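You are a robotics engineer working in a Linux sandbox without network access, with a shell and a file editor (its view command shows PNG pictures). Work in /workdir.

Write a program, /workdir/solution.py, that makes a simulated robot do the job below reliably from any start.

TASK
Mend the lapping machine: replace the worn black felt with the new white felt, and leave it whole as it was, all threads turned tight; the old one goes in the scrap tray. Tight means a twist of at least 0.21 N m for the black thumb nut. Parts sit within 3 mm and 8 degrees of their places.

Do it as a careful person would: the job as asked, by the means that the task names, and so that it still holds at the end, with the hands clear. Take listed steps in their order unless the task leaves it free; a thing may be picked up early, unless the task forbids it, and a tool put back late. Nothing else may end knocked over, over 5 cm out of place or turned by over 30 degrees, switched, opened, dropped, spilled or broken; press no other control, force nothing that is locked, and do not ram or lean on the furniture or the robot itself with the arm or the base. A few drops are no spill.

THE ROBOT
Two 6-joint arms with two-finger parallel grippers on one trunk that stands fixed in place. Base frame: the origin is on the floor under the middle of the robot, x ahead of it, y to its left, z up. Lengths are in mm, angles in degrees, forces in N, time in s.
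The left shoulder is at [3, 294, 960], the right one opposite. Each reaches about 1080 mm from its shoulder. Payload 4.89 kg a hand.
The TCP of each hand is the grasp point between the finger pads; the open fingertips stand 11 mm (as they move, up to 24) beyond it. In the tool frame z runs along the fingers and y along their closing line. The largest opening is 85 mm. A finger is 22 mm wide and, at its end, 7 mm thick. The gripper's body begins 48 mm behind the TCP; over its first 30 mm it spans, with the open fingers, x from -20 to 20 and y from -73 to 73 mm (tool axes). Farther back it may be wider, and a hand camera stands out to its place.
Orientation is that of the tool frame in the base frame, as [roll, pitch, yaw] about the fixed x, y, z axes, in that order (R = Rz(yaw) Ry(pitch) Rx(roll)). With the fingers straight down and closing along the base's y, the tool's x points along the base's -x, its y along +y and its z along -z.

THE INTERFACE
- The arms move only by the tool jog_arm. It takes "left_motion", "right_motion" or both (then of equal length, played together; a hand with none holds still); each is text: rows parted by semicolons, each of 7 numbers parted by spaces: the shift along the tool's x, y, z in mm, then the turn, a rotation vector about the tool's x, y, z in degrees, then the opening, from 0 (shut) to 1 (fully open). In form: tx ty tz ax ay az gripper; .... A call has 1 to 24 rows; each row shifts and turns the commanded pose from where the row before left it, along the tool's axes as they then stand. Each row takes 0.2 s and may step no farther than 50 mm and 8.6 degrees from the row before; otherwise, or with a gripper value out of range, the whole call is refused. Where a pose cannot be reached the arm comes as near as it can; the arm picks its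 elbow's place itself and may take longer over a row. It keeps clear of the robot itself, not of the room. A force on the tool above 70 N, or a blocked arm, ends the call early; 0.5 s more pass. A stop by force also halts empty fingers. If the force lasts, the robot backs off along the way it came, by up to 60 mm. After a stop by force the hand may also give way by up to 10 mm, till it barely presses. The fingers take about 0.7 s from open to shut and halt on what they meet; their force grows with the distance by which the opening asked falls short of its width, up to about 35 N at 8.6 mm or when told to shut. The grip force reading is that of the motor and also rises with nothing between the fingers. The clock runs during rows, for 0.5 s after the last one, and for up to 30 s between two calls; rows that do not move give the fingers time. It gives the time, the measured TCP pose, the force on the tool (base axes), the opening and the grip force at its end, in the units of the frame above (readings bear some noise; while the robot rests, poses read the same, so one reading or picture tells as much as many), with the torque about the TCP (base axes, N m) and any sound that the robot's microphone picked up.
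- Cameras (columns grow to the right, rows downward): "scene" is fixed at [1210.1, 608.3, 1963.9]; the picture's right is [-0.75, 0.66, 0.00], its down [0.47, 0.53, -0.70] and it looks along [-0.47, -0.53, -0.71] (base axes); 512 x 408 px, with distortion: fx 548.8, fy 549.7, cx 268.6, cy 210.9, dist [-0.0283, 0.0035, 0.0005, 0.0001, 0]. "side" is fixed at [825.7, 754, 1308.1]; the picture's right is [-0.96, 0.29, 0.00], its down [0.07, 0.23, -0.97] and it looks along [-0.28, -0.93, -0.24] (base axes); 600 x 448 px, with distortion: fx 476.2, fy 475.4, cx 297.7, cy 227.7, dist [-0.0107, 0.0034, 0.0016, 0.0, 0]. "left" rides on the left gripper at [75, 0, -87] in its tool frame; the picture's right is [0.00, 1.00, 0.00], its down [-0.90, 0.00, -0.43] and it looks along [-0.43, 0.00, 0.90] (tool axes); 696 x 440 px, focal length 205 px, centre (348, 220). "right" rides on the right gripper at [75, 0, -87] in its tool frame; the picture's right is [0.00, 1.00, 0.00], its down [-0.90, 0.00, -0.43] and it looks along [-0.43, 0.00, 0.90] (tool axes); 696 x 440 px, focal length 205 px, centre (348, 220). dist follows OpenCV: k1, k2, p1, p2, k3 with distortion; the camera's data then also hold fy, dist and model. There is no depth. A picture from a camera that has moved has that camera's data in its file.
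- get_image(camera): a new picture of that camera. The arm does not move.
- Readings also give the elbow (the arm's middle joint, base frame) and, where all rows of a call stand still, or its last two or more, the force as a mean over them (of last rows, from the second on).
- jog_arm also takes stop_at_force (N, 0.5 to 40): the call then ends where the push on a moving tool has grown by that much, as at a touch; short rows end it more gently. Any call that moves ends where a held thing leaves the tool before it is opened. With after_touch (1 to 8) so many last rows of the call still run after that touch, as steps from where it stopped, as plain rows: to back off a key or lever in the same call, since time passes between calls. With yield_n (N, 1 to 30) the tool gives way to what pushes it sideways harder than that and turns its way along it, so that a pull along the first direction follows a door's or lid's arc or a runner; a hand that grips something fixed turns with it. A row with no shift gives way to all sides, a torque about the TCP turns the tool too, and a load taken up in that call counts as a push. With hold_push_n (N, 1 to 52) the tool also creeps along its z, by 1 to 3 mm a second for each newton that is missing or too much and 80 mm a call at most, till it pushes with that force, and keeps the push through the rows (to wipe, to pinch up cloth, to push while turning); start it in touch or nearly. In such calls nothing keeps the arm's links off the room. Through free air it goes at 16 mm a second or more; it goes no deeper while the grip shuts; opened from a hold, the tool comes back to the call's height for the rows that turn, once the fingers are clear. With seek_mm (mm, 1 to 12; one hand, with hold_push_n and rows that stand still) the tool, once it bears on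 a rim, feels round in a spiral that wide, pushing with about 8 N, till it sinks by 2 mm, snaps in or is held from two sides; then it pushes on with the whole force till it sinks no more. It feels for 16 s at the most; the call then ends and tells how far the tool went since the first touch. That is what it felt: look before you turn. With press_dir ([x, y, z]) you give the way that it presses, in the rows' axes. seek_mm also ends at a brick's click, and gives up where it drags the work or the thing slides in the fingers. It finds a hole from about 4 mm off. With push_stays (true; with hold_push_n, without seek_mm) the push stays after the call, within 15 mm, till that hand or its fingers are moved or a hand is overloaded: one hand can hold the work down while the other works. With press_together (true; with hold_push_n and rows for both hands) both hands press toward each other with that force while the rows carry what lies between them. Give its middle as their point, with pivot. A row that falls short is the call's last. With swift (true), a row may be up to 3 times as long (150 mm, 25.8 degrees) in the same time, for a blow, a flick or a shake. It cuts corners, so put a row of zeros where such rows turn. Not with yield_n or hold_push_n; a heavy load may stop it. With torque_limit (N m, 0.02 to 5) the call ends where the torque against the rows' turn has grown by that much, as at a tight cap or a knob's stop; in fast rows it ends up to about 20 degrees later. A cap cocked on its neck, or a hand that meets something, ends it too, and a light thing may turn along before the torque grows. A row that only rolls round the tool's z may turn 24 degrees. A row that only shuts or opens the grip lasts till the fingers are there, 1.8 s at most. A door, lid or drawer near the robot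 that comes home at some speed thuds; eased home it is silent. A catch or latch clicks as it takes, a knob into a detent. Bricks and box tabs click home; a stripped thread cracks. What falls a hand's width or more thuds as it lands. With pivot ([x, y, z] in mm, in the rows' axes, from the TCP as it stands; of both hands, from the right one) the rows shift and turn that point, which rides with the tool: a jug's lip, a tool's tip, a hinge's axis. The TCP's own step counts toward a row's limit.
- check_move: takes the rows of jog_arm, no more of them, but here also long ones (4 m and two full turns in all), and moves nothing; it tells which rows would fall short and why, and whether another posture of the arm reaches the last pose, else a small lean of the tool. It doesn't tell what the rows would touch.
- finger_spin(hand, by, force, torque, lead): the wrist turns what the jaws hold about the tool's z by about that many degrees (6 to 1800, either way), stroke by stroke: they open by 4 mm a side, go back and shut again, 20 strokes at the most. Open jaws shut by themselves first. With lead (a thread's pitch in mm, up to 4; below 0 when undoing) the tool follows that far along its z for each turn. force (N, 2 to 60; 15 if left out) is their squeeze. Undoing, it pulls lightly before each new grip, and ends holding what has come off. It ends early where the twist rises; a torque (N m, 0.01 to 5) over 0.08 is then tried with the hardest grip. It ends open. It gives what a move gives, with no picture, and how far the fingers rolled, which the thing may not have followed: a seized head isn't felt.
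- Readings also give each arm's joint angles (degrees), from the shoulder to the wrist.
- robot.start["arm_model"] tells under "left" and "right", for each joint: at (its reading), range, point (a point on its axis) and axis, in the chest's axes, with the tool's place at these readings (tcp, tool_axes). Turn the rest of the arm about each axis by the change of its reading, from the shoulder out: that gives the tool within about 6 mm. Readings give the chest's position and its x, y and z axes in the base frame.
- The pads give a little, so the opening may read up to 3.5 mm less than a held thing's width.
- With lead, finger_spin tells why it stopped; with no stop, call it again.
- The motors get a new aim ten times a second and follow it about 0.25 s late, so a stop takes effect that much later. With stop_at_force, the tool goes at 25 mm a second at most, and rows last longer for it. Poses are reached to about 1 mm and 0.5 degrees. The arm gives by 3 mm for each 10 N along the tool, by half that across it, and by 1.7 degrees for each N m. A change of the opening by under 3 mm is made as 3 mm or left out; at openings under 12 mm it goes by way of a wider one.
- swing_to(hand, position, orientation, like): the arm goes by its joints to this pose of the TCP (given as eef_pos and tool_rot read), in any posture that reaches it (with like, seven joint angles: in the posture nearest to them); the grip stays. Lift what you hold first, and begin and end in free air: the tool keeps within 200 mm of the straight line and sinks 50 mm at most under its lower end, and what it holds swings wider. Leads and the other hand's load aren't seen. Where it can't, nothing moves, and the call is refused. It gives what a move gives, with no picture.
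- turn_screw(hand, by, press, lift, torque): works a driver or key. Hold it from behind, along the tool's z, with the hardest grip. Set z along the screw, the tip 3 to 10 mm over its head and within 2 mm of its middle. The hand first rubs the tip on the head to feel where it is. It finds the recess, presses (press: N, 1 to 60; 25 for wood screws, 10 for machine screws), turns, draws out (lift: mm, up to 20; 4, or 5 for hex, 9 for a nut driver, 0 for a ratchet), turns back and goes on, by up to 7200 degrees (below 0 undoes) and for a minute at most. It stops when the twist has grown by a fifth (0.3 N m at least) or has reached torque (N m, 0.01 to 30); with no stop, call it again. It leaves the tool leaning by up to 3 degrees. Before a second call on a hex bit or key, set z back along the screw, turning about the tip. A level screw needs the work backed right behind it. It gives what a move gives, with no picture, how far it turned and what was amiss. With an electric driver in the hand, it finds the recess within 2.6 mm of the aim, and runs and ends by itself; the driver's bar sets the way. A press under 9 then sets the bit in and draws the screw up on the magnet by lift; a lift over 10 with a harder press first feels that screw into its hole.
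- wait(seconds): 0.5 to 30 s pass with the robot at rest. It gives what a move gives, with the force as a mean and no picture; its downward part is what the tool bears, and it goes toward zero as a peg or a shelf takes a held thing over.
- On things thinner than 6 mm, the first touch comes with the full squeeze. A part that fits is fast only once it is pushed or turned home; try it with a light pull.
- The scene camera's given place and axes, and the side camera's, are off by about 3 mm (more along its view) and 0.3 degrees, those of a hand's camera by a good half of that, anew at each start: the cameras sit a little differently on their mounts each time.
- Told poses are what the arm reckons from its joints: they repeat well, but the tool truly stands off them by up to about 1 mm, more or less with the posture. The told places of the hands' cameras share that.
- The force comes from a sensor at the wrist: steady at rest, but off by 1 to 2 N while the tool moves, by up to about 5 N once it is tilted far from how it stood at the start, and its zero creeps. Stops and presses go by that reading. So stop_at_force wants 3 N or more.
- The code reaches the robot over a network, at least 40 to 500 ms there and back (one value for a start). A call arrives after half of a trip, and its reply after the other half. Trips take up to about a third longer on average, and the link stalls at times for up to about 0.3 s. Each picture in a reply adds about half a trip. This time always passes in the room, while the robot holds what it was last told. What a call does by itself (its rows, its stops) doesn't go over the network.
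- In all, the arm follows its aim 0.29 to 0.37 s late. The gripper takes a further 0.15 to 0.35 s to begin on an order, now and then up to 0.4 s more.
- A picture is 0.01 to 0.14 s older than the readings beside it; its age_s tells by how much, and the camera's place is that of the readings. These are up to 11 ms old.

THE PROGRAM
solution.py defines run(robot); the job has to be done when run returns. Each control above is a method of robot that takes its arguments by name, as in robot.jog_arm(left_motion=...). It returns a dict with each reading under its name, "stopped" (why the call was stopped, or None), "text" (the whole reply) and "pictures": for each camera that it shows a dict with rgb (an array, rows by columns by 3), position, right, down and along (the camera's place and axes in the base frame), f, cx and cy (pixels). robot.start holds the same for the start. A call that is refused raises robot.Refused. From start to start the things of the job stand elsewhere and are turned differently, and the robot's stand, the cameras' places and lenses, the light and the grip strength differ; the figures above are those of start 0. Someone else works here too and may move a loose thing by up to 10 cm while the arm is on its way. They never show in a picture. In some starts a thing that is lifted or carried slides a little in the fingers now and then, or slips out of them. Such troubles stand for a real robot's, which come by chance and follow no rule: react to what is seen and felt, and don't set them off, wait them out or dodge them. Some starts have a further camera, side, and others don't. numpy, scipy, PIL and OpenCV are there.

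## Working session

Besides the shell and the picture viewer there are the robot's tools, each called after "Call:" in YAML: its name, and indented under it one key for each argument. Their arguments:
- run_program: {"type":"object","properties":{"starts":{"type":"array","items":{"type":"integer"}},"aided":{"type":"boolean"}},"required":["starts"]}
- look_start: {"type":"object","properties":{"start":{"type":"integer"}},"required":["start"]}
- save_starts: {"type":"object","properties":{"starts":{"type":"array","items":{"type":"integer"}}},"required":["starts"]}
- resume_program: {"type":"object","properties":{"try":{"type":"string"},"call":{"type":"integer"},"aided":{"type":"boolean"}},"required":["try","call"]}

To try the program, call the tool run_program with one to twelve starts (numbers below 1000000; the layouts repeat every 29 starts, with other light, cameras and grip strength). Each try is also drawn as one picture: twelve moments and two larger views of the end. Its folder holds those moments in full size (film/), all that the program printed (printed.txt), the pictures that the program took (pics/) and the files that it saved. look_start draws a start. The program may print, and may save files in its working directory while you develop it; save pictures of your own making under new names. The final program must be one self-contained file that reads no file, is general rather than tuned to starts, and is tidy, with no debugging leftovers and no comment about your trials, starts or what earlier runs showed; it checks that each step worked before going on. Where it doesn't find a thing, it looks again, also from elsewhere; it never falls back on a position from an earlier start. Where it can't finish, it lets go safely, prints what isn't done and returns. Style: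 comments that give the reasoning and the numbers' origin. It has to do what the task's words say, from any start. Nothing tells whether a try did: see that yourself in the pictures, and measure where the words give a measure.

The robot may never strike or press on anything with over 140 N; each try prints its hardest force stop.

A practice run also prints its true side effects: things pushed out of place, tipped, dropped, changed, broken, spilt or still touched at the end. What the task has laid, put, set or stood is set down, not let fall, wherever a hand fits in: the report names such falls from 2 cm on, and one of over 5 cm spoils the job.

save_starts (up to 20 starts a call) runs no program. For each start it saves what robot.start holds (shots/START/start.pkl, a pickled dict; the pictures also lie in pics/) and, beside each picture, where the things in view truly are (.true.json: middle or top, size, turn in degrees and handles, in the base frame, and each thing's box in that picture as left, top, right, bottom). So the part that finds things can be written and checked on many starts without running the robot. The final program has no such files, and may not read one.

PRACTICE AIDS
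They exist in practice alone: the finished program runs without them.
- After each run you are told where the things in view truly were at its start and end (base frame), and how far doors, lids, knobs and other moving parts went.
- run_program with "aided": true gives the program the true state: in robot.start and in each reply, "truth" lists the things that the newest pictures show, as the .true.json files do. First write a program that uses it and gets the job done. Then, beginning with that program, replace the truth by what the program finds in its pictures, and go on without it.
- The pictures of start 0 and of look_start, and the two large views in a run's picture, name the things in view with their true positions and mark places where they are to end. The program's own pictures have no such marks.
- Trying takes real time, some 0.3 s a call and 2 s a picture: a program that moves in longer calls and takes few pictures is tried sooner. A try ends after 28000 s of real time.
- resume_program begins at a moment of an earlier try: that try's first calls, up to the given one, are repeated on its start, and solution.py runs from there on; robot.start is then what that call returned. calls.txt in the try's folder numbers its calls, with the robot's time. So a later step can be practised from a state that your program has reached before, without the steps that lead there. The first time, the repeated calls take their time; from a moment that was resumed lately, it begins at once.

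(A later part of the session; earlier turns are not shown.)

```bash
cd /workdir && cat build.sh && wc -l src/* && cat src/a_head.py src/b_vision.py
```

```text
cd /workdir; cat src/[a-y]_*.py > sol.py
if [ "$1" = dev ]; then cat sol.py src/z_dev.py > solution.py; fi
if [ "$1" = final ]; then cp sol.py solution.py; fi
python3 -c "import sol"
  110 src/a_head.py
  256 src/b_vision.py
  237 src/c_plan.py
  122 src/d_hand.py
  412 src/e_job.py
   77 src/z_dev.py
 1214 total
"""Change the felt of the lapping machine.

From the top down the spindle carries a snap-on cap, a thumb nut, a flange, a mop, a spacer and
the worn felt. The right hand takes them off one by one, parks them on the table, lays the worn
felt in the scrap tray and builds the stack up again on the new felt. The left hand only watches.

Lengths are in mm, angles in degrees, forces in N and torques in N m, all in the base frame
unless said otherwise. The place of a round part is the middle of its underside.
"""
from collections import namedtuple
from dataclasses import dataclass

import cv2
import numpy as np
from scipy.optimize import least_squares
from scipy.spatial.transform import Rotation

UP = np.array([0.0, 0.0, 1.0])

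# Sizes of the bench and the machine, as measured with the hand camera and by touch.
TABLE = 940.0
HOUSING_SIDE, HOUSING_TOP = 125.0, TABLE + 62
SPINDLE_TOP = TABLE + 164
BORE = 10.0  # of all the loose discs; the spindle is 8 mm thick
TRAY_SIDE, TRAY_WALL, TRAY_FLOOR, TRAY_RIM = 110.0, 5.0, TABLE + 4, TABLE + 24

# Weights of red, green and blue that make a thing stand out from whatever lies round it.
RED, YELLOW, NOT_TEAL = (1, -1, 0), (0.6, 0.4, -1), (1, -0.7, 0)
DARK, LIGHT = (-0.33, -0.33, -0.33), (0.33, 0.33, 0.33)


@dataclass(frozen=True)
class Part:
    name: str
    diameter: float
    height: float
    seat: float  # height of the underside when the part is in its place on the machine
    colour: str
    contrast: tuple
    chamfer: float = 0.5  # by so much the outline lies below the top

    @property
    def radius(self):
        return self.diameter / 2


PLATE = Part("steel plate", 108.6, 2, HOUSING_TOP, "bare", NOT_TEAL, 0)
OLD_FELT = Part("worn black felt", 58, 14, TABLE + 82, "dark", DARK)
NEW_FELT = Part("white felt", 58, 14, TABLE + 82, "white", LIGHT)
SPACER = Part("brass spacer", 24, 16, TABLE + 96, "yellow", YELLOW)
MOP = Part("yellow cotton mop", 58, 14, TABLE + 112, "yellow", YELLOW)
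FLANGE = Part("clamp flange", 36, 10, TABLE + 126, "grey", DARK)
NUT = Part("black thumb nut", 30, 15, TABLE + 136, "dark", DARK)
CAP = Part("red spindle cap", 16, 17, TABLE + 156, "red", RED, 3.8)


class Trouble(Exception):
    """A step has not worked; the message says what was seen or felt."""


def at(xy, z):
    return np.array([xy[0], xy[1], z], float)


def unit(v):
    return v / np.linalg.norm(v, axis=-1, keepdims=True)


def direction(angle):
    """Level unit vector(s) at that angle from the base's x."""
    a = np.radians(angle)
    return np.stack([np.cos(a), np.sin(a), np.zeros_like(a)], -1)


def lattice(*ranges):
    """All combinations of the given values, one to a row."""
    return np.stack(np.meshgrid(*ranges, indexing="ij"), -1).reshape(-1, len(ranges))


def span(half, step):
    n = int(round(half / step))
    return np.arange(-n, n + 1) * step


# The map of the bench: all that the right arm can reach, in cells of 2 mm.
CELL = 2.0
MAP_CORNER = np.array([300.0, -560.0])
MAP_SHAPE = (440, 540)
MAP_XY = (MAP_CORNER + CELL * lattice(*map(np.arange, MAP_SHAPE))).reshape(*MAP_SHAPE, 2)


def cells(points):
    """Index of the map cells under the points."""
    index = np.rint((np.asarray(points)[..., :2] - MAP_CORNER) / CELL).astype(int)
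    return np.clip(index[..., 0], 0, MAP_SHAPE[0] - 1), np.clip(index[..., 1], 0, MAP_SHAPE[1] - 1)


def map_plane(z):
    return np.dstack([MAP_XY, np.full(MAP_SHAPE, z)])


def round_kernel(radius):
    size = 2 * int(round(radius / CELL)) + 1
    return cv2.getStructuringElement(cv2.MORPH_ELLIPSE, (size, size))


def square_distance(xy, centre, yaw):
    """Half the side of the square about that centre, turned by yaw, on which the points lie."""
    offset = xy - centre
    return np.maximum(abs(offset @ direction(yaw)[:2]), abs(offset @ direction(yaw + 90)[:2]))


# ---------------------------------------------------------------------------------- seeing

SURE = 0.3  # true finds score 0.4 to 0.7; chance likenesses stay below this


class View:
    """A picture with its camera. Colours are scaled so that the table top is (1, 1, 1)."""

    def __init__(self, picture, mount=np.zeros(6)):
        self.picture = picture
        self.remount(mount)
        rgb = cv2.GaussianBlur(np.asarray(picture["rgb"], np.float32), (0, 0), 0.7)
        # The table is the one large light thing in view, so the brightest quarter is mostly table.
        pixels = rgb[::3, ::3].reshape(-1, 3)
        level = pixels.sum(1)
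        light = pixels[level >= 0.7 * np.percentile(level, 95)]
        unclipped = light[light.max(1) < 250]
        tint = np.median(unit(unclipped if len(unclipped) > 500 else light), 0)
        white = tint * np.median(np.linalg.norm(light, axis=1))
        # Clipping all channels at the same level keeps glare from taking on a tint.
        self.image = np.minimum(rgb / white, 255 / white.max()).astype(np.float32)

    def remount(self, mount):
        """Correct the told place of the camera by a shift and a turn in its own axes."""
        told = np.array([self.picture[key] for key in ("right", "down", "along")], float)
        self.eye = np.asarray(self.picture["position"], float) + mount[:3] @ told
        self.axes = Rotation.from_rotvec(mount[3:], degrees=True).as_matrix() @ told

    def project(self, points):
        camera = self.picture
        local = (points - self.eye) @ self.axes.T
        depth = np.maximum(local[..., 2], 1e-3)
        x, y = np.clip(local[..., 0] / depth, -3, 3), np.clip(local[..., 1] / depth, -3, 3)
        if "dist" in camera:
            k1, k2, p1, p2, k3 = camera["dist"]
            rr = np.minimum(x * x + y * y, 1.0)
            gain = 1 + rr * (k1 + rr * (k2 + rr * k3))
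            x, y = (x * gain + 2 * p1 * x * y + p2 * (rr + 2 * x * x),
                    y * gain + 2 * p2 * x * y + p1 * (rr + 2 * y * y))
        pixel = np.stack([camera["f"] * x + camera["cx"],
                          camera.get("fy", camera["f"]) * y + camera["cy"]], -1)
        return np.where(local[..., 2:] > 1, pixel - 0.5, -100.0)  # cx and cy count from the pixels' edge

    def sample(self, pixels):
        """Colours at the pixels; NaN outside the picture."""
        flat = pixels.reshape(-1, 2).astype(np.float32)
        # cv2.remap wants a two-dimensional map with sides under 32767.
        grid = np.resize(flat, (len(flat) // 1024 + 1, 1024, 2))
        found = cv2.remap(self.image, grid, None, cv2.INTER_LINEAR, borderValue=(np.nan,) * 3)
        return found.reshape(-1, 3)[:len(flat)].reshape(*pixels.shape[:-1], 3)

    def colours(self, points):
        return self.sample(self.project(points))

    def pixel_size(self, point):
        return np.linalg.norm(point - self.eye, axis=-1) / self.picture["f"]


def is_colour(rgb, name):
    """Which colours are of the named kind. The limits leave room for shade and colour casts."""
    r, g, b = np.moveaxis(rgb, -1, 0)
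    level = (r + g + b) / 3
    if name == "red":
        return (r > 1.55 * g) & (r > 1.55 * b) & (r > 0.2) & (g < 1.4 * b + 0.03)
    if name == "yellow":
        return (g > 1.35 * b) & (r > 0.95 * g) & (r > 0.15)
    if name == "teal":
        return (g - r > 0.035 + 0.05 * level) & (abs(b - g) < 0.45 * (g - r) + 0.015)
    if name == "dark":
        return level < 0.42
    if name == "bare":
        return (g - r < 0.03 + 0.05 * level) & (level > 0.12)
    tinted = np.maximum(abs(r - g), abs(b - g)) / (level + 0.05)
    if name == "grey":
        return (tinted < 0.22) & (level > 0.2)
    if name == "white":  # the hand's own shadow takes up to half the light
        return (tinted < 0.25) & (level > 0.36)
    if name == "table":
        return (tinted < 0.1) & (level > 0.55)
    raise ValueError(name)


def rings(view, places, axis, radius, height, angle):
    """Points round upright parts, and the way round at each; angle 0 faces the camera."""
    toward = view.eye - places
    toward = unit(toward - (toward @ axis)[:, None] * axis)[:, None]
    across = np.cross(axis, toward)
    cos, sin = np.cos(np.radians(angle))[:, None], np.sin(np.radians(angle))[:, None]
    outward = cos * toward + sin * across
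    points = places[:, None] + np.reshape(radius, (-1, 1)) * outward + np.reshape(height, (-1, 1)) * axis
    return points, cos * across - sin * toward


def edges(part):
    """A part's edges as rows of radius, height, angle, and the way that the edge runs.

    The way is 0 for an edge that runs round the part, and 1 or -1 for one that runs up or down.
    """
    def arc(radius, height, first, last, count):
        return [(radius, height, angle, 0) for angle in np.linspace(first, last, count)]

    if part is PLATE:  # the stack hides the far side
        return np.array(arc(part.radius, 0.5, -110, 110, 40))
    top = part.height - part.chamfer
    if part in (NEW_FELT, FLANGE):  # their sides hardly differ from the table
        return np.array(arc(part.radius, top, 0, 352, 45) + arc(BORE / 2, top, 0, 340, 18))
    rows = arc(part.radius, top, 100, 260, 20) + arc(part.radius, 0.3, -70, 70, 18)
    if part.height > part.radius:
        rows += [(part.radius, height, 85 * way, way)
                 for height in np.linspace(0.2, 0.8, 5) * top for way in (1, -1)]
    return np.array(rows)


def edge_score(view, part, places, axis=UP, reach=1.0):
    """How well the picture's edges follow the part's, from 0 to 1, for each of the places."""
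    radius, height, angle, way = edges(part).T
    points, along = rings(view, places, axis, radius, height, angle)
    along = np.where(way[:, None] == 0, along, way[:, None] * axis)
    pixels = view.project(points)
    tangent = unit(view.project(points + 0.1 * along) - pixels + 1e-9)
    outward = reach * np.stack([-tangent[..., 1], tangent[..., 0]], -1)
    step = (view.sample(pixels - outward) - view.sample(pixels + outward)) @ np.float32(part.contrast)
    if part in (NEW_FELT, FLANGE):  # either may be lighter or darker than what is behind it
        step = abs(step)
    step = np.maximum(np.nan_to_num(step), 0)
    # Levelling off keeps one strong edge from outweighing the rest of the outline.
    return (step / (step + 0.12)).mean(1)


def colour_score(view, part, places, axis=UP):
    """Share of the part's top that has its colour, for each of the places."""
    angle = np.linspace(-110, 110, 12) if part is PLATE else np.arange(0.0, 360, 30)
    radius = 0.5 * part.radius if part is CAP else max(0.75 * part.radius, BORE / 2 + 3.5)
    face = view.colours(rings(view, places, axis, radius, part.height, angle)[0])
    share = is_colour(face, part.colour).mean(1)
    if part is PLATE:
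        housing = view.colours(rings(view, places, axis, part.radius + 3.5, 0, angle)[0])
        share = share * is_colour(housing, "teal").mean(1)
    if part is NEW_FELT:  # only its dark bore tells it from the bare table
        bore = view.colours(places + part.height * axis).mean(-1)
        share = share * (bore < 0.88 * np.median(face.mean(-1), 1))
    return share


def refine(view, part, place, axis=UP, ways=np.eye(3)[:2], reach=2.0):
    """The place, within about reach along the two ways, at which the edges fit best."""
    for half, step in ((reach, reach / 5), (reach / 4, reach / 20)):
        trials = place + lattice(span(half, step), span(half, step)) @ ways
        score = edge_score(view, part, trials, axis)
        place = trials[score.argmax()]
    return place, score.max() * colour_score(view, part, place[None], axis)[0]


def find_round(view, part, z, near=None, within=None, where=None):
    """Best place and score of an upright part at height z, near a point or anywhere on the map.

    With where, a map, only those of its cells count that are true.
    """
    if near is None:
        xy = MAP_XY.reshape(-1, 2)
    else:
        xy = np.asarray(near)[:2] + lattice(span(within, 1.5), span(within, 1.5))
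    if where is not None:
        xy = xy[where[cells(xy)]]
    places = np.column_stack([xy, np.full(len(xy), z)])
    # One point on the near side rules out most places cheaply.
    out, colour = (part.radius + 4, "teal") if part is PLATE else (0.7 * part.radius, part.colour)
    probe = rings(view, places, UP, out, part.height, np.zeros(1))[0][:, 0]
    places = places[is_colour(view.colours(probe), colour)]
    if len(places):
        colour = colour_score(view, part, places)
        places, colour = places[colour > 0.45], colour[colour > 0.45]
    if not len(places):
        return None, 0.0
    score = np.concatenate([edge_score(view, part, chunk, reach=1.5)
                            for chunk in np.array_split(places, len(places) // 4000 + 1)])
    return refine(view, part, places[(score * colour).argmax()])


def housing_yaw(views, xy):
    """The turn of the square housing: its four corners show teal where its sides do not."""
    yaws = np.arange(0.0, 90, 2)
    angle, radius = lattice([45, 135, 225, 315], [68, 72, 76, 80]).T
    corners = at(xy, HOUSING_TOP - 2) + radius[:, None] * direction(yaws[:, None] + angle)
    votes = sum(is_colour(view.colours(corners), "teal").sum(1) for view in views)
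    return np.degrees(np.angle(np.exp(4j * np.radians(yaws)) @ votes ** 2)) / 4


def find_tray(view):
    """Middle, turn and score of the red tray. Dark things such as the fingers count as unseen."""
    rim, foot = (view.colours(map_plane(z)) for z in (TRAY_RIM - 1, TABLE + 2))
    # Only within the tray's own square is it red both at the rim's height and at the table's.
    red = is_colour(rim, "red") & is_colour(foot, "red")
    other = (is_colour(rim, "white") | is_colour(foot, "white"))
    evidence = red.astype(np.float32) - other
    offsets = CELL * lattice(span(50, 1), span(50, 1)).reshape(101, 101, 2)
    best = (None, 0.0, 0.0)
    for yaw in np.arange(0.0, 90, 5):
        half = square_distance(offsets, 0, yaw)
        inside = half < TRAY_SIDE / 2 - 2
        round_it = (half > TRAY_SIDE / 2) & (half < TRAY_SIDE / 2 + 14)
        pattern = inside / inside.sum() - 0.5 * round_it / round_it.sum()
        fit = cv2.filter2D(evidence, -1, pattern.astype(np.float32)) / 1.5
        index = np.unravel_index(fit.argmax(), fit.shape)
        if fit[index] > best[2]:
            best = (MAP_XY[index], yaw, float(fit[index]))
    return best


def bare_table(view):
    """Map of where this view shows bare table: the largest smooth patch of its colour."""
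    plane = map_plane(TABLE)
    rgb = view.colours(plane)
    level = np.nan_to_num(rgb.mean(-1))
    smooth = cv2.morphologyEx(level, cv2.MORPH_GRADIENT, np.ones((3, 3), np.uint8)) < 0.12
    near = view.pixel_size(plane) < 2.5
    mask = (is_colour(rgb, "table") & smooth & near).astype(np.uint8)
    mask = cv2.morphologyEx(mask, cv2.MORPH_OPEN, round_kernel(6))
    count, labels, stats, _ = cv2.connectedComponentsWithStats(mask)
    if count < 2:
        return np.zeros(MAP_SHAPE, bool)
    return labels == 1 + stats[1:, cv2.CC_STAT_AREA].argmax()


def calibrate(views, guess):
    """The hand camera's true mount and the spindle's place, from views all round the spindle.

    An error of the mount turns with the wrist while the machine stays, so the two part cleanly.
    The cap stands where held parts will be and the plate far below it: together they fix both
    the shift and the turn. Returns the mount, the place and the largest misfit in pixels.
    """
    marks = []
    for view in views:
        plate, score = find_round(view, PLATE, PLATE.seat, guess, 25)
        if score < SURE:
            continue
        for part in (PLATE, MOP, CAP):
            place, score = find_round(view, part, part.seat, plate, 6)
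            if score > SURE:
                marks.append((view, part.seat + part.height / 2, view.project(place + part.height / 2 * UP)))
    if len(marks) < 6:
        return None, None, np.inf

    def misfit(q):
        rows = []
        for view, z, pixel in marks:
            view.remount(q[:6])
            rows.append(view.project(at(q[6:], z)) - pixel)
        # A fit is good to some 0.3 px; the mount is told to be within about 1.5 mm and 0.2 degrees.
        # These marks say little about a shift along the view, so that is held near zero.
        return np.concatenate([np.ravel(rows) / 0.3, q[:3] / [1.5, 1.5, 0.6], q[3:6] / 0.2])

    fit = least_squares(misfit, np.r_[np.zeros(6), guess[:2]], loss="soft_l1", x_scale=1.0)
    return fit.x[:6], fit.x[6:], 0.3 * abs(misfit(fit.x)[:-6]).max()
```

```bash
cd /workdir && cat src/c_plan.py src/d_hand.py
```

```text
# -------------------------------------------------------------------------------- planning
# A pose is [x, y, z, yaw, tilt]. The fingers point down, tipped by tilt toward the direction
# yaw, and they close level, across that direction. The camera trails behind them.

# The right arm, from robot.start["arm_model"].
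SHOULDER = np.array([60.0, -420.0, 960.0])
UPPER_ARM, FOREARM, SIDE_STEP, WRIST_STEP, WRIST_TO_TCP = 425.0, 392.0, 134.0, 100.0, 242.0
ROLL_LIMIT = 165.0  # the last joint ends at 175

CAMERA = np.array([75.0, 0.0, -87.0])
# The hand behind its fingers as balls (x, y, z, radius) in the tool frame: body, camera, cable box.
HAND_BODY = [(0, 0, -88, 42), (0, 0, -125, 45), (0, 0, -170, 45), (0, 0, -210, 48),
             (*CAMERA, 24), (55, 0, -112, 20), (-48, 0, -90, 24), (-48, 0, -115, 24)]

JAW_PLAY = 7.0  # between a part and each open finger
HOVER = 42.0  # so far over the table, fingers and load clear the tray and the other things on it
CLUTTER_TOP = TABLE + 28  # whatever is not seen to be bare table is taken to be this high


def raised(pose, by):
    return pose + np.multiply.outer(by, [0, 0, 1, 0, 0])


def tool_axes(pose):
    """Rows x, y, z of the tool frame."""
    ahead, left = direction(pose[..., 3]), direction(pose[..., 3] + 90)
    cos, sin = np.cos(np.radians(pose[..., 4:])), np.sin(np.radians(pose[..., 4:]))
    return np.stack([-cos * ahead - sin * UP, left, sin * ahead - cos * UP], -2)


def fingertips(opening):
    """How far the fingertips stand beyond the TCP; they swing forward as they shut."""
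    return np.interp(opening, [16, 36, 58, 72, 85], [24.1, 22.8, 19.1, 15.5, 10.8])


def grip_offset(part, tilt):
    """The part's place in the tool frame when it is held at that tilt."""
    sin, cos = np.sin(np.radians(tilt)), np.cos(np.radians(tilt))
    # The lowest corner of the fingers (11 mm off their middle) keeps just above the underside,
    # and tilted fingers reach a little past the middle so that the pads bear on the widest place.
    gap = {FLANGE: 1.5, SPACER: 3.0, CAP: 2.5}.get(part, 2.0)
    ahead, up = 10 * sin, gap + 11 * sin
    return np.array([ahead * cos + up * sin, 0, fingertips(part.diameter) + up * cos - ahead * sin])


def holding_pose(place, offset, yaw, tilt):
    """The pose(s) at which a thing that has this offset in the tool frame is at the place."""
    pose = np.zeros(np.shape(yaw) + (5,))
    pose[..., 3], pose[..., 4] = yaw, tilt
    pose[..., :3] = place - offset @ tool_axes(pose)
    return pose


def heading(point):
    """Direction of the right arm's plane when its wrist is over the point."""
    offset = point[..., :2] - SHOULDER[:2]
    aside = np.arcsin(np.minimum(SIDE_STEP / np.linalg.norm(offset, axis=-1), 1))
    return np.degrees(np.arctan2(offset[..., 1], offset[..., 0]) - aside)


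def arm(pose):
    """Points along the wrist and forearm, and how far the pose is within reach (below 0: beyond)."""
    along = tool_axes(pose)[..., 2, :]
    wrist = pose[..., :3] - WRIST_TO_TCP * along
    left = direction(heading(wrist) + 90)
    bend = wrist - WRIST_STEP * unit(np.cross(along, left))
    end = bend - SIDE_STEP * left
    stretch = np.linalg.norm(end - SHOULDER, axis=-1, keepdims=True)
    out = (end - SHOULDER) / stretch
    foot = (UPPER_ARM ** 2 - FOREARM ** 2 + stretch ** 2) / (2 * stretch)
    elbow = SHOULDER + foot * out + np.sqrt(np.maximum(UPPER_ARM ** 2 - foot ** 2, 0)) * np.cross(out, left)
    points = [wrist, bend, (bend + end) / 2] + [end + k * (elbow - end) for k in (0, 0.17, 0.34)]
    slack = np.minimum(UPPER_ARM + FOREARM - 6 - stretch[..., 0],
                       ROLL_LIMIT - abs(heading(wrist) - pose[..., 3]))
    return np.stack(points, -2), slack


def balls(pose, opening):
    """Centres and radii of balls that fill the fingers, the hand, the wrist and the forearm."""
    tip, inner = fingertips(opening), opening / 2
    finger = [(x, inner + 3.5, tip - back, 5.0) for x in (-6, 6) for back in (5, 14, 23)]
    finger += [(0, inner + 10, tip - 40, 15), (0, inner + 20, tip - 53, 16),
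               (0, inner / 2 + 42, -58, 19), (0, 55, -82, 20)]
    hand = np.vstack([finger, np.multiply(finger, [1, -1, 1, 1]), HAND_BODY])
    links = arm(pose)[0]
    centres = pose[..., None, :3] + hand[:, :3] @ tool_axes(pose)
    return np.concatenate([centres, links], -2), np.r_[hand[:, 3], np.full(links.shape[-2], 56.0)]


def distance_map(mask):
    """How far each map cell lies inside the mask."""
    return CELL * cv2.distanceTransform(mask.astype(np.uint8), cv2.DIST_L2, 5)


class Bench:
    """What is known of the bench, and the choice of grips and paths that follows from it."""

    def __init__(self, spindle):
        self.spindle, self.housing_yaw = np.array(spindle[:2]), None
        self.tray, self.tray_yaw = None, 0.0
        self.places = {}  # of the parts on the spindle and on the table
        self.to_edge = self.to_clutter = None

    def on_spindle(self, part):
        return at(self.spindle, part.seat)

    def solids(self, xy):
        """For each known thing: itself, how far the points are beside it, and its top."""
        from_spindle = np.linalg.norm(xy - self.spindle, axis=-1)
        if self.housing_yaw is None:
            yield "housing", from_spindle - HOUSING_SIDE / np.sqrt(2), HOUSING_TOP + 2
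        else:
            yield ("housing", square_distance(xy, self.spindle, self.housing_yaw) - HOUSING_SIDE / 2,
                   HOUSING_TOP + 2)
        yield "spindle", from_spindle - BORE / 2, SPINDLE_TOP
        if self.tray is not None:
            wall = square_distance(xy, self.tray, self.tray_yaw) - (TRAY_SIDE - TRAY_WALL) / 2
            yield "tray", abs(wall) - TRAY_WALL / 2, TRAY_RIM
        for part, place in self.places.items():
            yield part, np.linalg.norm(xy - place[:2], axis=-1) - part.radius, place[2] + part.height

    def map_table(self, views):
        """Note where the table is bare, and where there may be something else on it."""
        bare = np.any([bare_table(view) for view in views], 0)
        known = np.zeros(MAP_SHAPE, bool)
        for _, beside, _ in self.solids(MAP_XY):
            known |= beside < 12  # with its shadow
        if self.tray is not None:
            known |= square_distance(MAP_XY, self.tray, self.tray_yaw) < TRAY_SIDE / 2
        # Nearer to the robot than all the bare table there is only air.
        front = MAP_XY[bare][:, 0].min() if bare.any() else -np.inf
        before = MAP_XY[..., 0] < front
        self.to_edge = distance_map((bare | known) & ~before)
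        self.to_clutter = distance_map(bare | known | (MAP_XY[..., 0] < front + 16))

    def gaps(self, points, widths=0.0, skip=()):
        """How far level discs of those radii about the points are from the things on the bench."""
        solids = list(self.solids(points[..., :2]))
        if self.to_clutter is not None:
            solids.append(("clutter", self.to_clutter[cells(points)], CLUTTER_TOP))
        return np.min([np.hypot(np.maximum(beside - widths, 0), np.maximum(points[..., 2] - top, 0))
                       for thing, beside, top in solids if thing not in skip], 0)

    def room(self, poses, opening, load=None, skip=()):
        """The least gap between the robot, with its load, and the things on the bench."""
        centres, radii = balls(poses, opening)
        room = (self.gaps(centres, skip=skip) - radii).min(-1)
        if load:
            place = poses[..., :3] + load.offset @ tool_axes(poses)
            room = np.minimum(room, self.gaps(place, load.part.radius, skip))
        return room

    def grips(self, part, places, offset, tilt, skip=()):
        """The best pose for taking or leaving the part at each of the places, with its room and merit."""
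        turn = span(150.0 if tilt < 20 else 100.0, 10.0 if len(places) > 1 else 3.0)
        poses = holding_pose(places[:, None], offset, heading(places)[:, None] + turn, tilt)
        above, skip = raised(poses, HOVER), (part, *skip)
        slack = np.minimum(arm(poses)[1], arm(above)[1])
        room = np.full(slack.shape, -np.inf)
        room[slack > 0] = np.min([self.room(raised(poses[slack > 0], lift), part.diameter + 2 * JAW_PLAY, skip=skip)
                                  for lift in (0, HOVER / 2)], 0)
        # From above, the camera has to see the part's near side past the machine.
        eye = above[..., :3] + CAMERA @ tool_axes(above)
        share = np.linspace(0.3, 0.7, 5)[:, None, None, None]
        hidden = (self.gaps(eye + share * (places[:, None] - eye), 0.6 * part.radius, skip) < 1).any(0)
        merit = np.minimum(room, 14) + 0.3 * np.minimum(slack, 15) - 0.02 * abs(turn) - 10 * hidden
        best = np.arange(len(places)), merit.argmax(1)
        return poses[best], room[best], merit[best]

    def parking(self, part, tilts, offset=None, keep_free=None):
        """A pose for leaving the part on the bare table, or None. keep_free: balls to stay out of."""
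        xy = MAP_XY[::5, ::5].reshape(-1, 2)
        edge = self.to_edge[cells(xy)] - part.radius
        apart = np.min([beside for thing, beside, _ in self.solids(xy) if thing is not part], 0)
        if self.tray is not None:
            apart[square_distance(xy, self.tray, self.tray_yaw) < TRAY_SIDE / 2] = 0
        for centre, radius in keep_free or ():
            if centre[2] - radius < TABLE + part.height:
                apart = np.minimum(apart, np.linalg.norm(xy - centre[:2], axis=1) - radius)
        apart = apart - part.radius
        # Well in from the edge, apart from other things, and no longer a carry than need be.
        worth = (0.3 * np.minimum(edge, 30) + 0.4 * np.minimum(apart, 20)
                 - 0.02 * np.linalg.norm(xy - self.spindle, axis=1))
        best = (None, -np.inf)
        for tilt in tilts:
            held = grip_offset(part, tilt) if offset is None else offset
            places = np.column_stack([xy, np.full(len(xy), TABLE)])
            reached = arm(raised(holding_pose(places, held, heading(places), tilt), HOVER))[1] > -10
            fit = np.flatnonzero((edge > 4) & (apart > 5) & reached)
            fit = fit[np.argsort(-worth[fit])[:150]]
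            if len(fit):
                poses, room, merit = self.grips(part, places[fit], held, tilt)
                merit = np.where(room > 3, merit + worth[fit] - 0.2 * tilt, -np.inf)
                if merit.max() > best[1]:
                    best = (poses[merit.argmax()], merit.max())
        return best[0]

    def route(self, start, goal, opening, load=None):
        """Poses to go through, in straight lines, that keep the robot in reach and off everything.

        Beginning with up, across and down, two corners are shaken about at random, ever more
        finely, and the cheapest path is kept each time.
        """
        def rate(corners):
            ends = [np.broadcast_to(pose, (len(corners), 1, 5)) for pose in (start, goal)]
            knots = np.concatenate([ends[0], corners, ends[1]], 1)
            legs = np.diff(knots, axis=1)
            length = np.linalg.norm(legs * [1, 1, 1, 1.2, 2], axis=-1, keepdims=True)
            poses = knots[:, :-1, None] + np.linspace(0, 1, 14)[:, None] * legs[:, :, None]
            room, slack = self.room(poses, opening, load), arm(poses)[1]
            trouble = (np.maximum(22 - room, 0) / 6) ** 2 + np.maximum(4 - slack, 0)
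            if load and self.to_edge is not None:  # should it slip, it had better not land on the floor
                trouble = trouble + np.maximum(20 - self.to_edge[cells(poses)], 0) / 20
            return (length * (1 + trouble)).sum((1, 2)), room.min((1, 2)), slack.min((1, 2))

        ends = np.array([start, goal])
        least_room = min(self.room(ends, opening, load).min() - 1.5, 5)
        least_slack = min(arm(ends)[1].min() - 2, 0)
        straight = start + np.outer([1 / 3, 2 / 3], goal - start)
        _, room, slack = rate(straight[None])
        if room[0] > min(self.room(ends, opening, load).min() - 1, 20) and slack[0] > least_slack:
            return [goal]
        random = np.random.default_rng(0)
        corners = raised(ends, ends[:, 2].max() - ends[:, 2])
        for spread in (90, 70, 50, 35, 25, 15, 8) * 3:
            trials = corners + spread * random.normal(size=(60, 2, 5)) * [1, 1, 0.7, 0.4, 0 if load else 0.1]
            trials[0] = corners
            trials[..., 2] = np.maximum(trials[..., 2], ends[:, 2].min())
            trials[..., 4] = np.clip(trials[..., 4], 0, max(ends[:, 4].max(), 30))
            cost, room, slack = rate(trials)
            best = cost.argmin()
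            corners = trials[best]
            if spread == 8 and room[best] > least_room and slack[best] > least_slack:
                return [*corners, goal]
        raise Trouble("there is no clear way for the arm")


# ---------------------------------------------------------------------------------- moving

# A held part, its place in the tool frame, and the tilt at which it lies level.
Load = namedtuple("Load", "part offset tilt")


class Hand:
    """One arm. jog_arm moves relative to the commanded pose, so that pose is kept track of here."""

    def __init__(self, robot, side):
        self.robot, self.side, self.reply = robot, side, robot.start
        self.opening = min(self.read("width"), 85.0)
        self.load = None
        self.mount = np.zeros(6)
        self.pose = np.zeros(5)
        self.rebase()

    def read(self, name):
        return np.array(self.reply[f"{self.side}_{name}"], float)

    def rebase(self):
        """Take the measured pose for the commanded one."""
        self.axes = Rotation.from_euler("xyz", self.read("tool_rot"), degrees=True).as_matrix().T
        yaw = np.degrees(np.arctan2(-self.axes[1, 0], self.axes[1, 1]))
        # The last joint tells how often the wrist has gone round.
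        rough = self.read("joint angles")[0] - self.read("joint angles")[-1]
        yaw = rough + (yaw - rough + 180) % 360 - 180
        self.pose = np.r_[self.read("eef_pos"), yaw, np.degrees(np.arcsin(self.axes[2] @ direction(yaw)))]

    @property
    def gap(self):
        """Between the fingers."""
        return self.load.part.diameter if self.load else self.opening

    @property
    def load_place(self):
        return self.read("eef_pos") + self.load.offset @ self.axes

    def jog(self, poses, **options):
        """One call through the poses. Returns whether it ran to its end."""
        rows, position, axes = [], self.pose[:3], self.axes
        for pose in poses:
            turn = Rotation.from_matrix(axes @ tool_axes(pose).T).as_rotvec(degrees=True)
            rows.append([*axes @ (pose[:3] - position), *turn, self.opening / 85])
            position, axes = pose[:3], tool_axes(pose)
        text = "; ".join(" ".join(f"{value:.3f}" for value in row) for row in rows)
        self.reply = self.robot.jog_arm(**{f"{self.side}_motion": text}, **options)
        self.pose, self.axes = np.array(poses[-1]), axes
        astray = np.linalg.norm(self.read("eef_pos") - position) > 8
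        if self.reply["stopped"] or astray or "hold_push_n" in options:
            self.rebase()
        if self.load and not self.holds(self.load.part):
            part = self.load.part
            self.open(part.diameter + 2 * JAW_PLAY)
            raise Trouble(f"the {part.name} has slipped out of the fingers")
        return not self.reply["stopped"] and not astray

    def line(self, goal, share, **options):
        poses = self.pose + np.outer(share, goal - self.pose)
        return all(self.jog(poses[first:first + 24], **options) for first in range(0, len(poses), 24))

    def move(self, goal):
        """Go straight to the pose through free air, easing in and out."""
        shift, turn = np.linalg.norm((goal - self.pose)[:3]), np.hypot(*(goal - self.pose)[3:])
        # The middle rows are 1.57 times the mean; a row may be 50 mm and 8.6 degrees.
        count = int(max(shift / 28, turn / 5.2, np.sqrt(shift) / 2.5)) + 1
        if not self.line(goal, (1 - np.cos(np.linspace(0, np.pi, count + 1)[1:])) / 2):
            raise Trouble(f"the arm did not get through ({self.reply['stopped'] or 'out of reach'})")
        # A little that is left over is half drift of the reckoning and half friction in the joints.
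        pose, axes = self.pose, self.axes
        self.rebase()
        if np.linalg.norm((self.pose - pose)[:3]) < 2 and abs(self.axes - axes).max() < 0.012:
            self.pose = (self.pose + pose) / 2
            self.axes = Rotation.from_matrix([self.axes, axes]).mean().as_matrix()

    def roll(self, by, rise=0.0, **options):
        """Turn the upright hand about its axis; such rows may be 24 degrees each."""
        return self.line(self.pose + [0, 0, rise, by, 0], np.linspace(0, 1, int(abs(by) / 23) + 2)[1:], **options)

    def feel(self, goal, step, force, expected=0.0):
        """Go up or down to the pose till a touch. Returns how far from it the hand has stopped.

        The force is noisy on the move, so a touch sooner than expected has to come twice.
        """
        short = np.inf
        for _ in range(5):
            count = int(np.linalg.norm((goal - self.pose)[:3]) / step) + 1
            if self.line(goal, np.linspace(0, 1, count + 1)[1:], stop_at_force=force):
                return 0.0
            # After a touch the commanded pose stays on the line of the rows.
            self.pose, self.axes = raised(goal, self.pose[2] - goal[2]), tool_axes(goal)
            before, short = short, abs(self.pose[2] - goal[2])
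            if short <= expected or before - short < 1:
                break
        return short

    def seek(self, force, width):
        """Feel round for the hole, pressing straight down, and push home."""
        self.jog([self.pose, self.pose], hold_push_n=force, seek_mm=width,
                 press_dir=[float(value) for value in self.axes @ -UP])

    def open(self, opening):
        self.opening, self.load = min(opening, 85.0), None
        self.jog([self.pose])

    def shut_on(self, part, offset, tilt):
        """Shut the fingers; they have to meet something of the part's size."""
        self.opening = 0.0
        self.jog([self.pose])
        if not self.holds(part):
            self.open(part.diameter + 2 * JAW_PLAY)
            raise Trouble(f"the fingers missed the {part.name}")
        self.load = Load(part, offset, tilt)

    def holds(self, part):
        # The pads give, so the opening may read up to 3.5 mm too little.
        return -3.5 < self.read("width") - part.diameter < 2

    def look(self):
        return View(self.robot.get_image(camera=self.side)["pictures"][self.side], self.mount)
```

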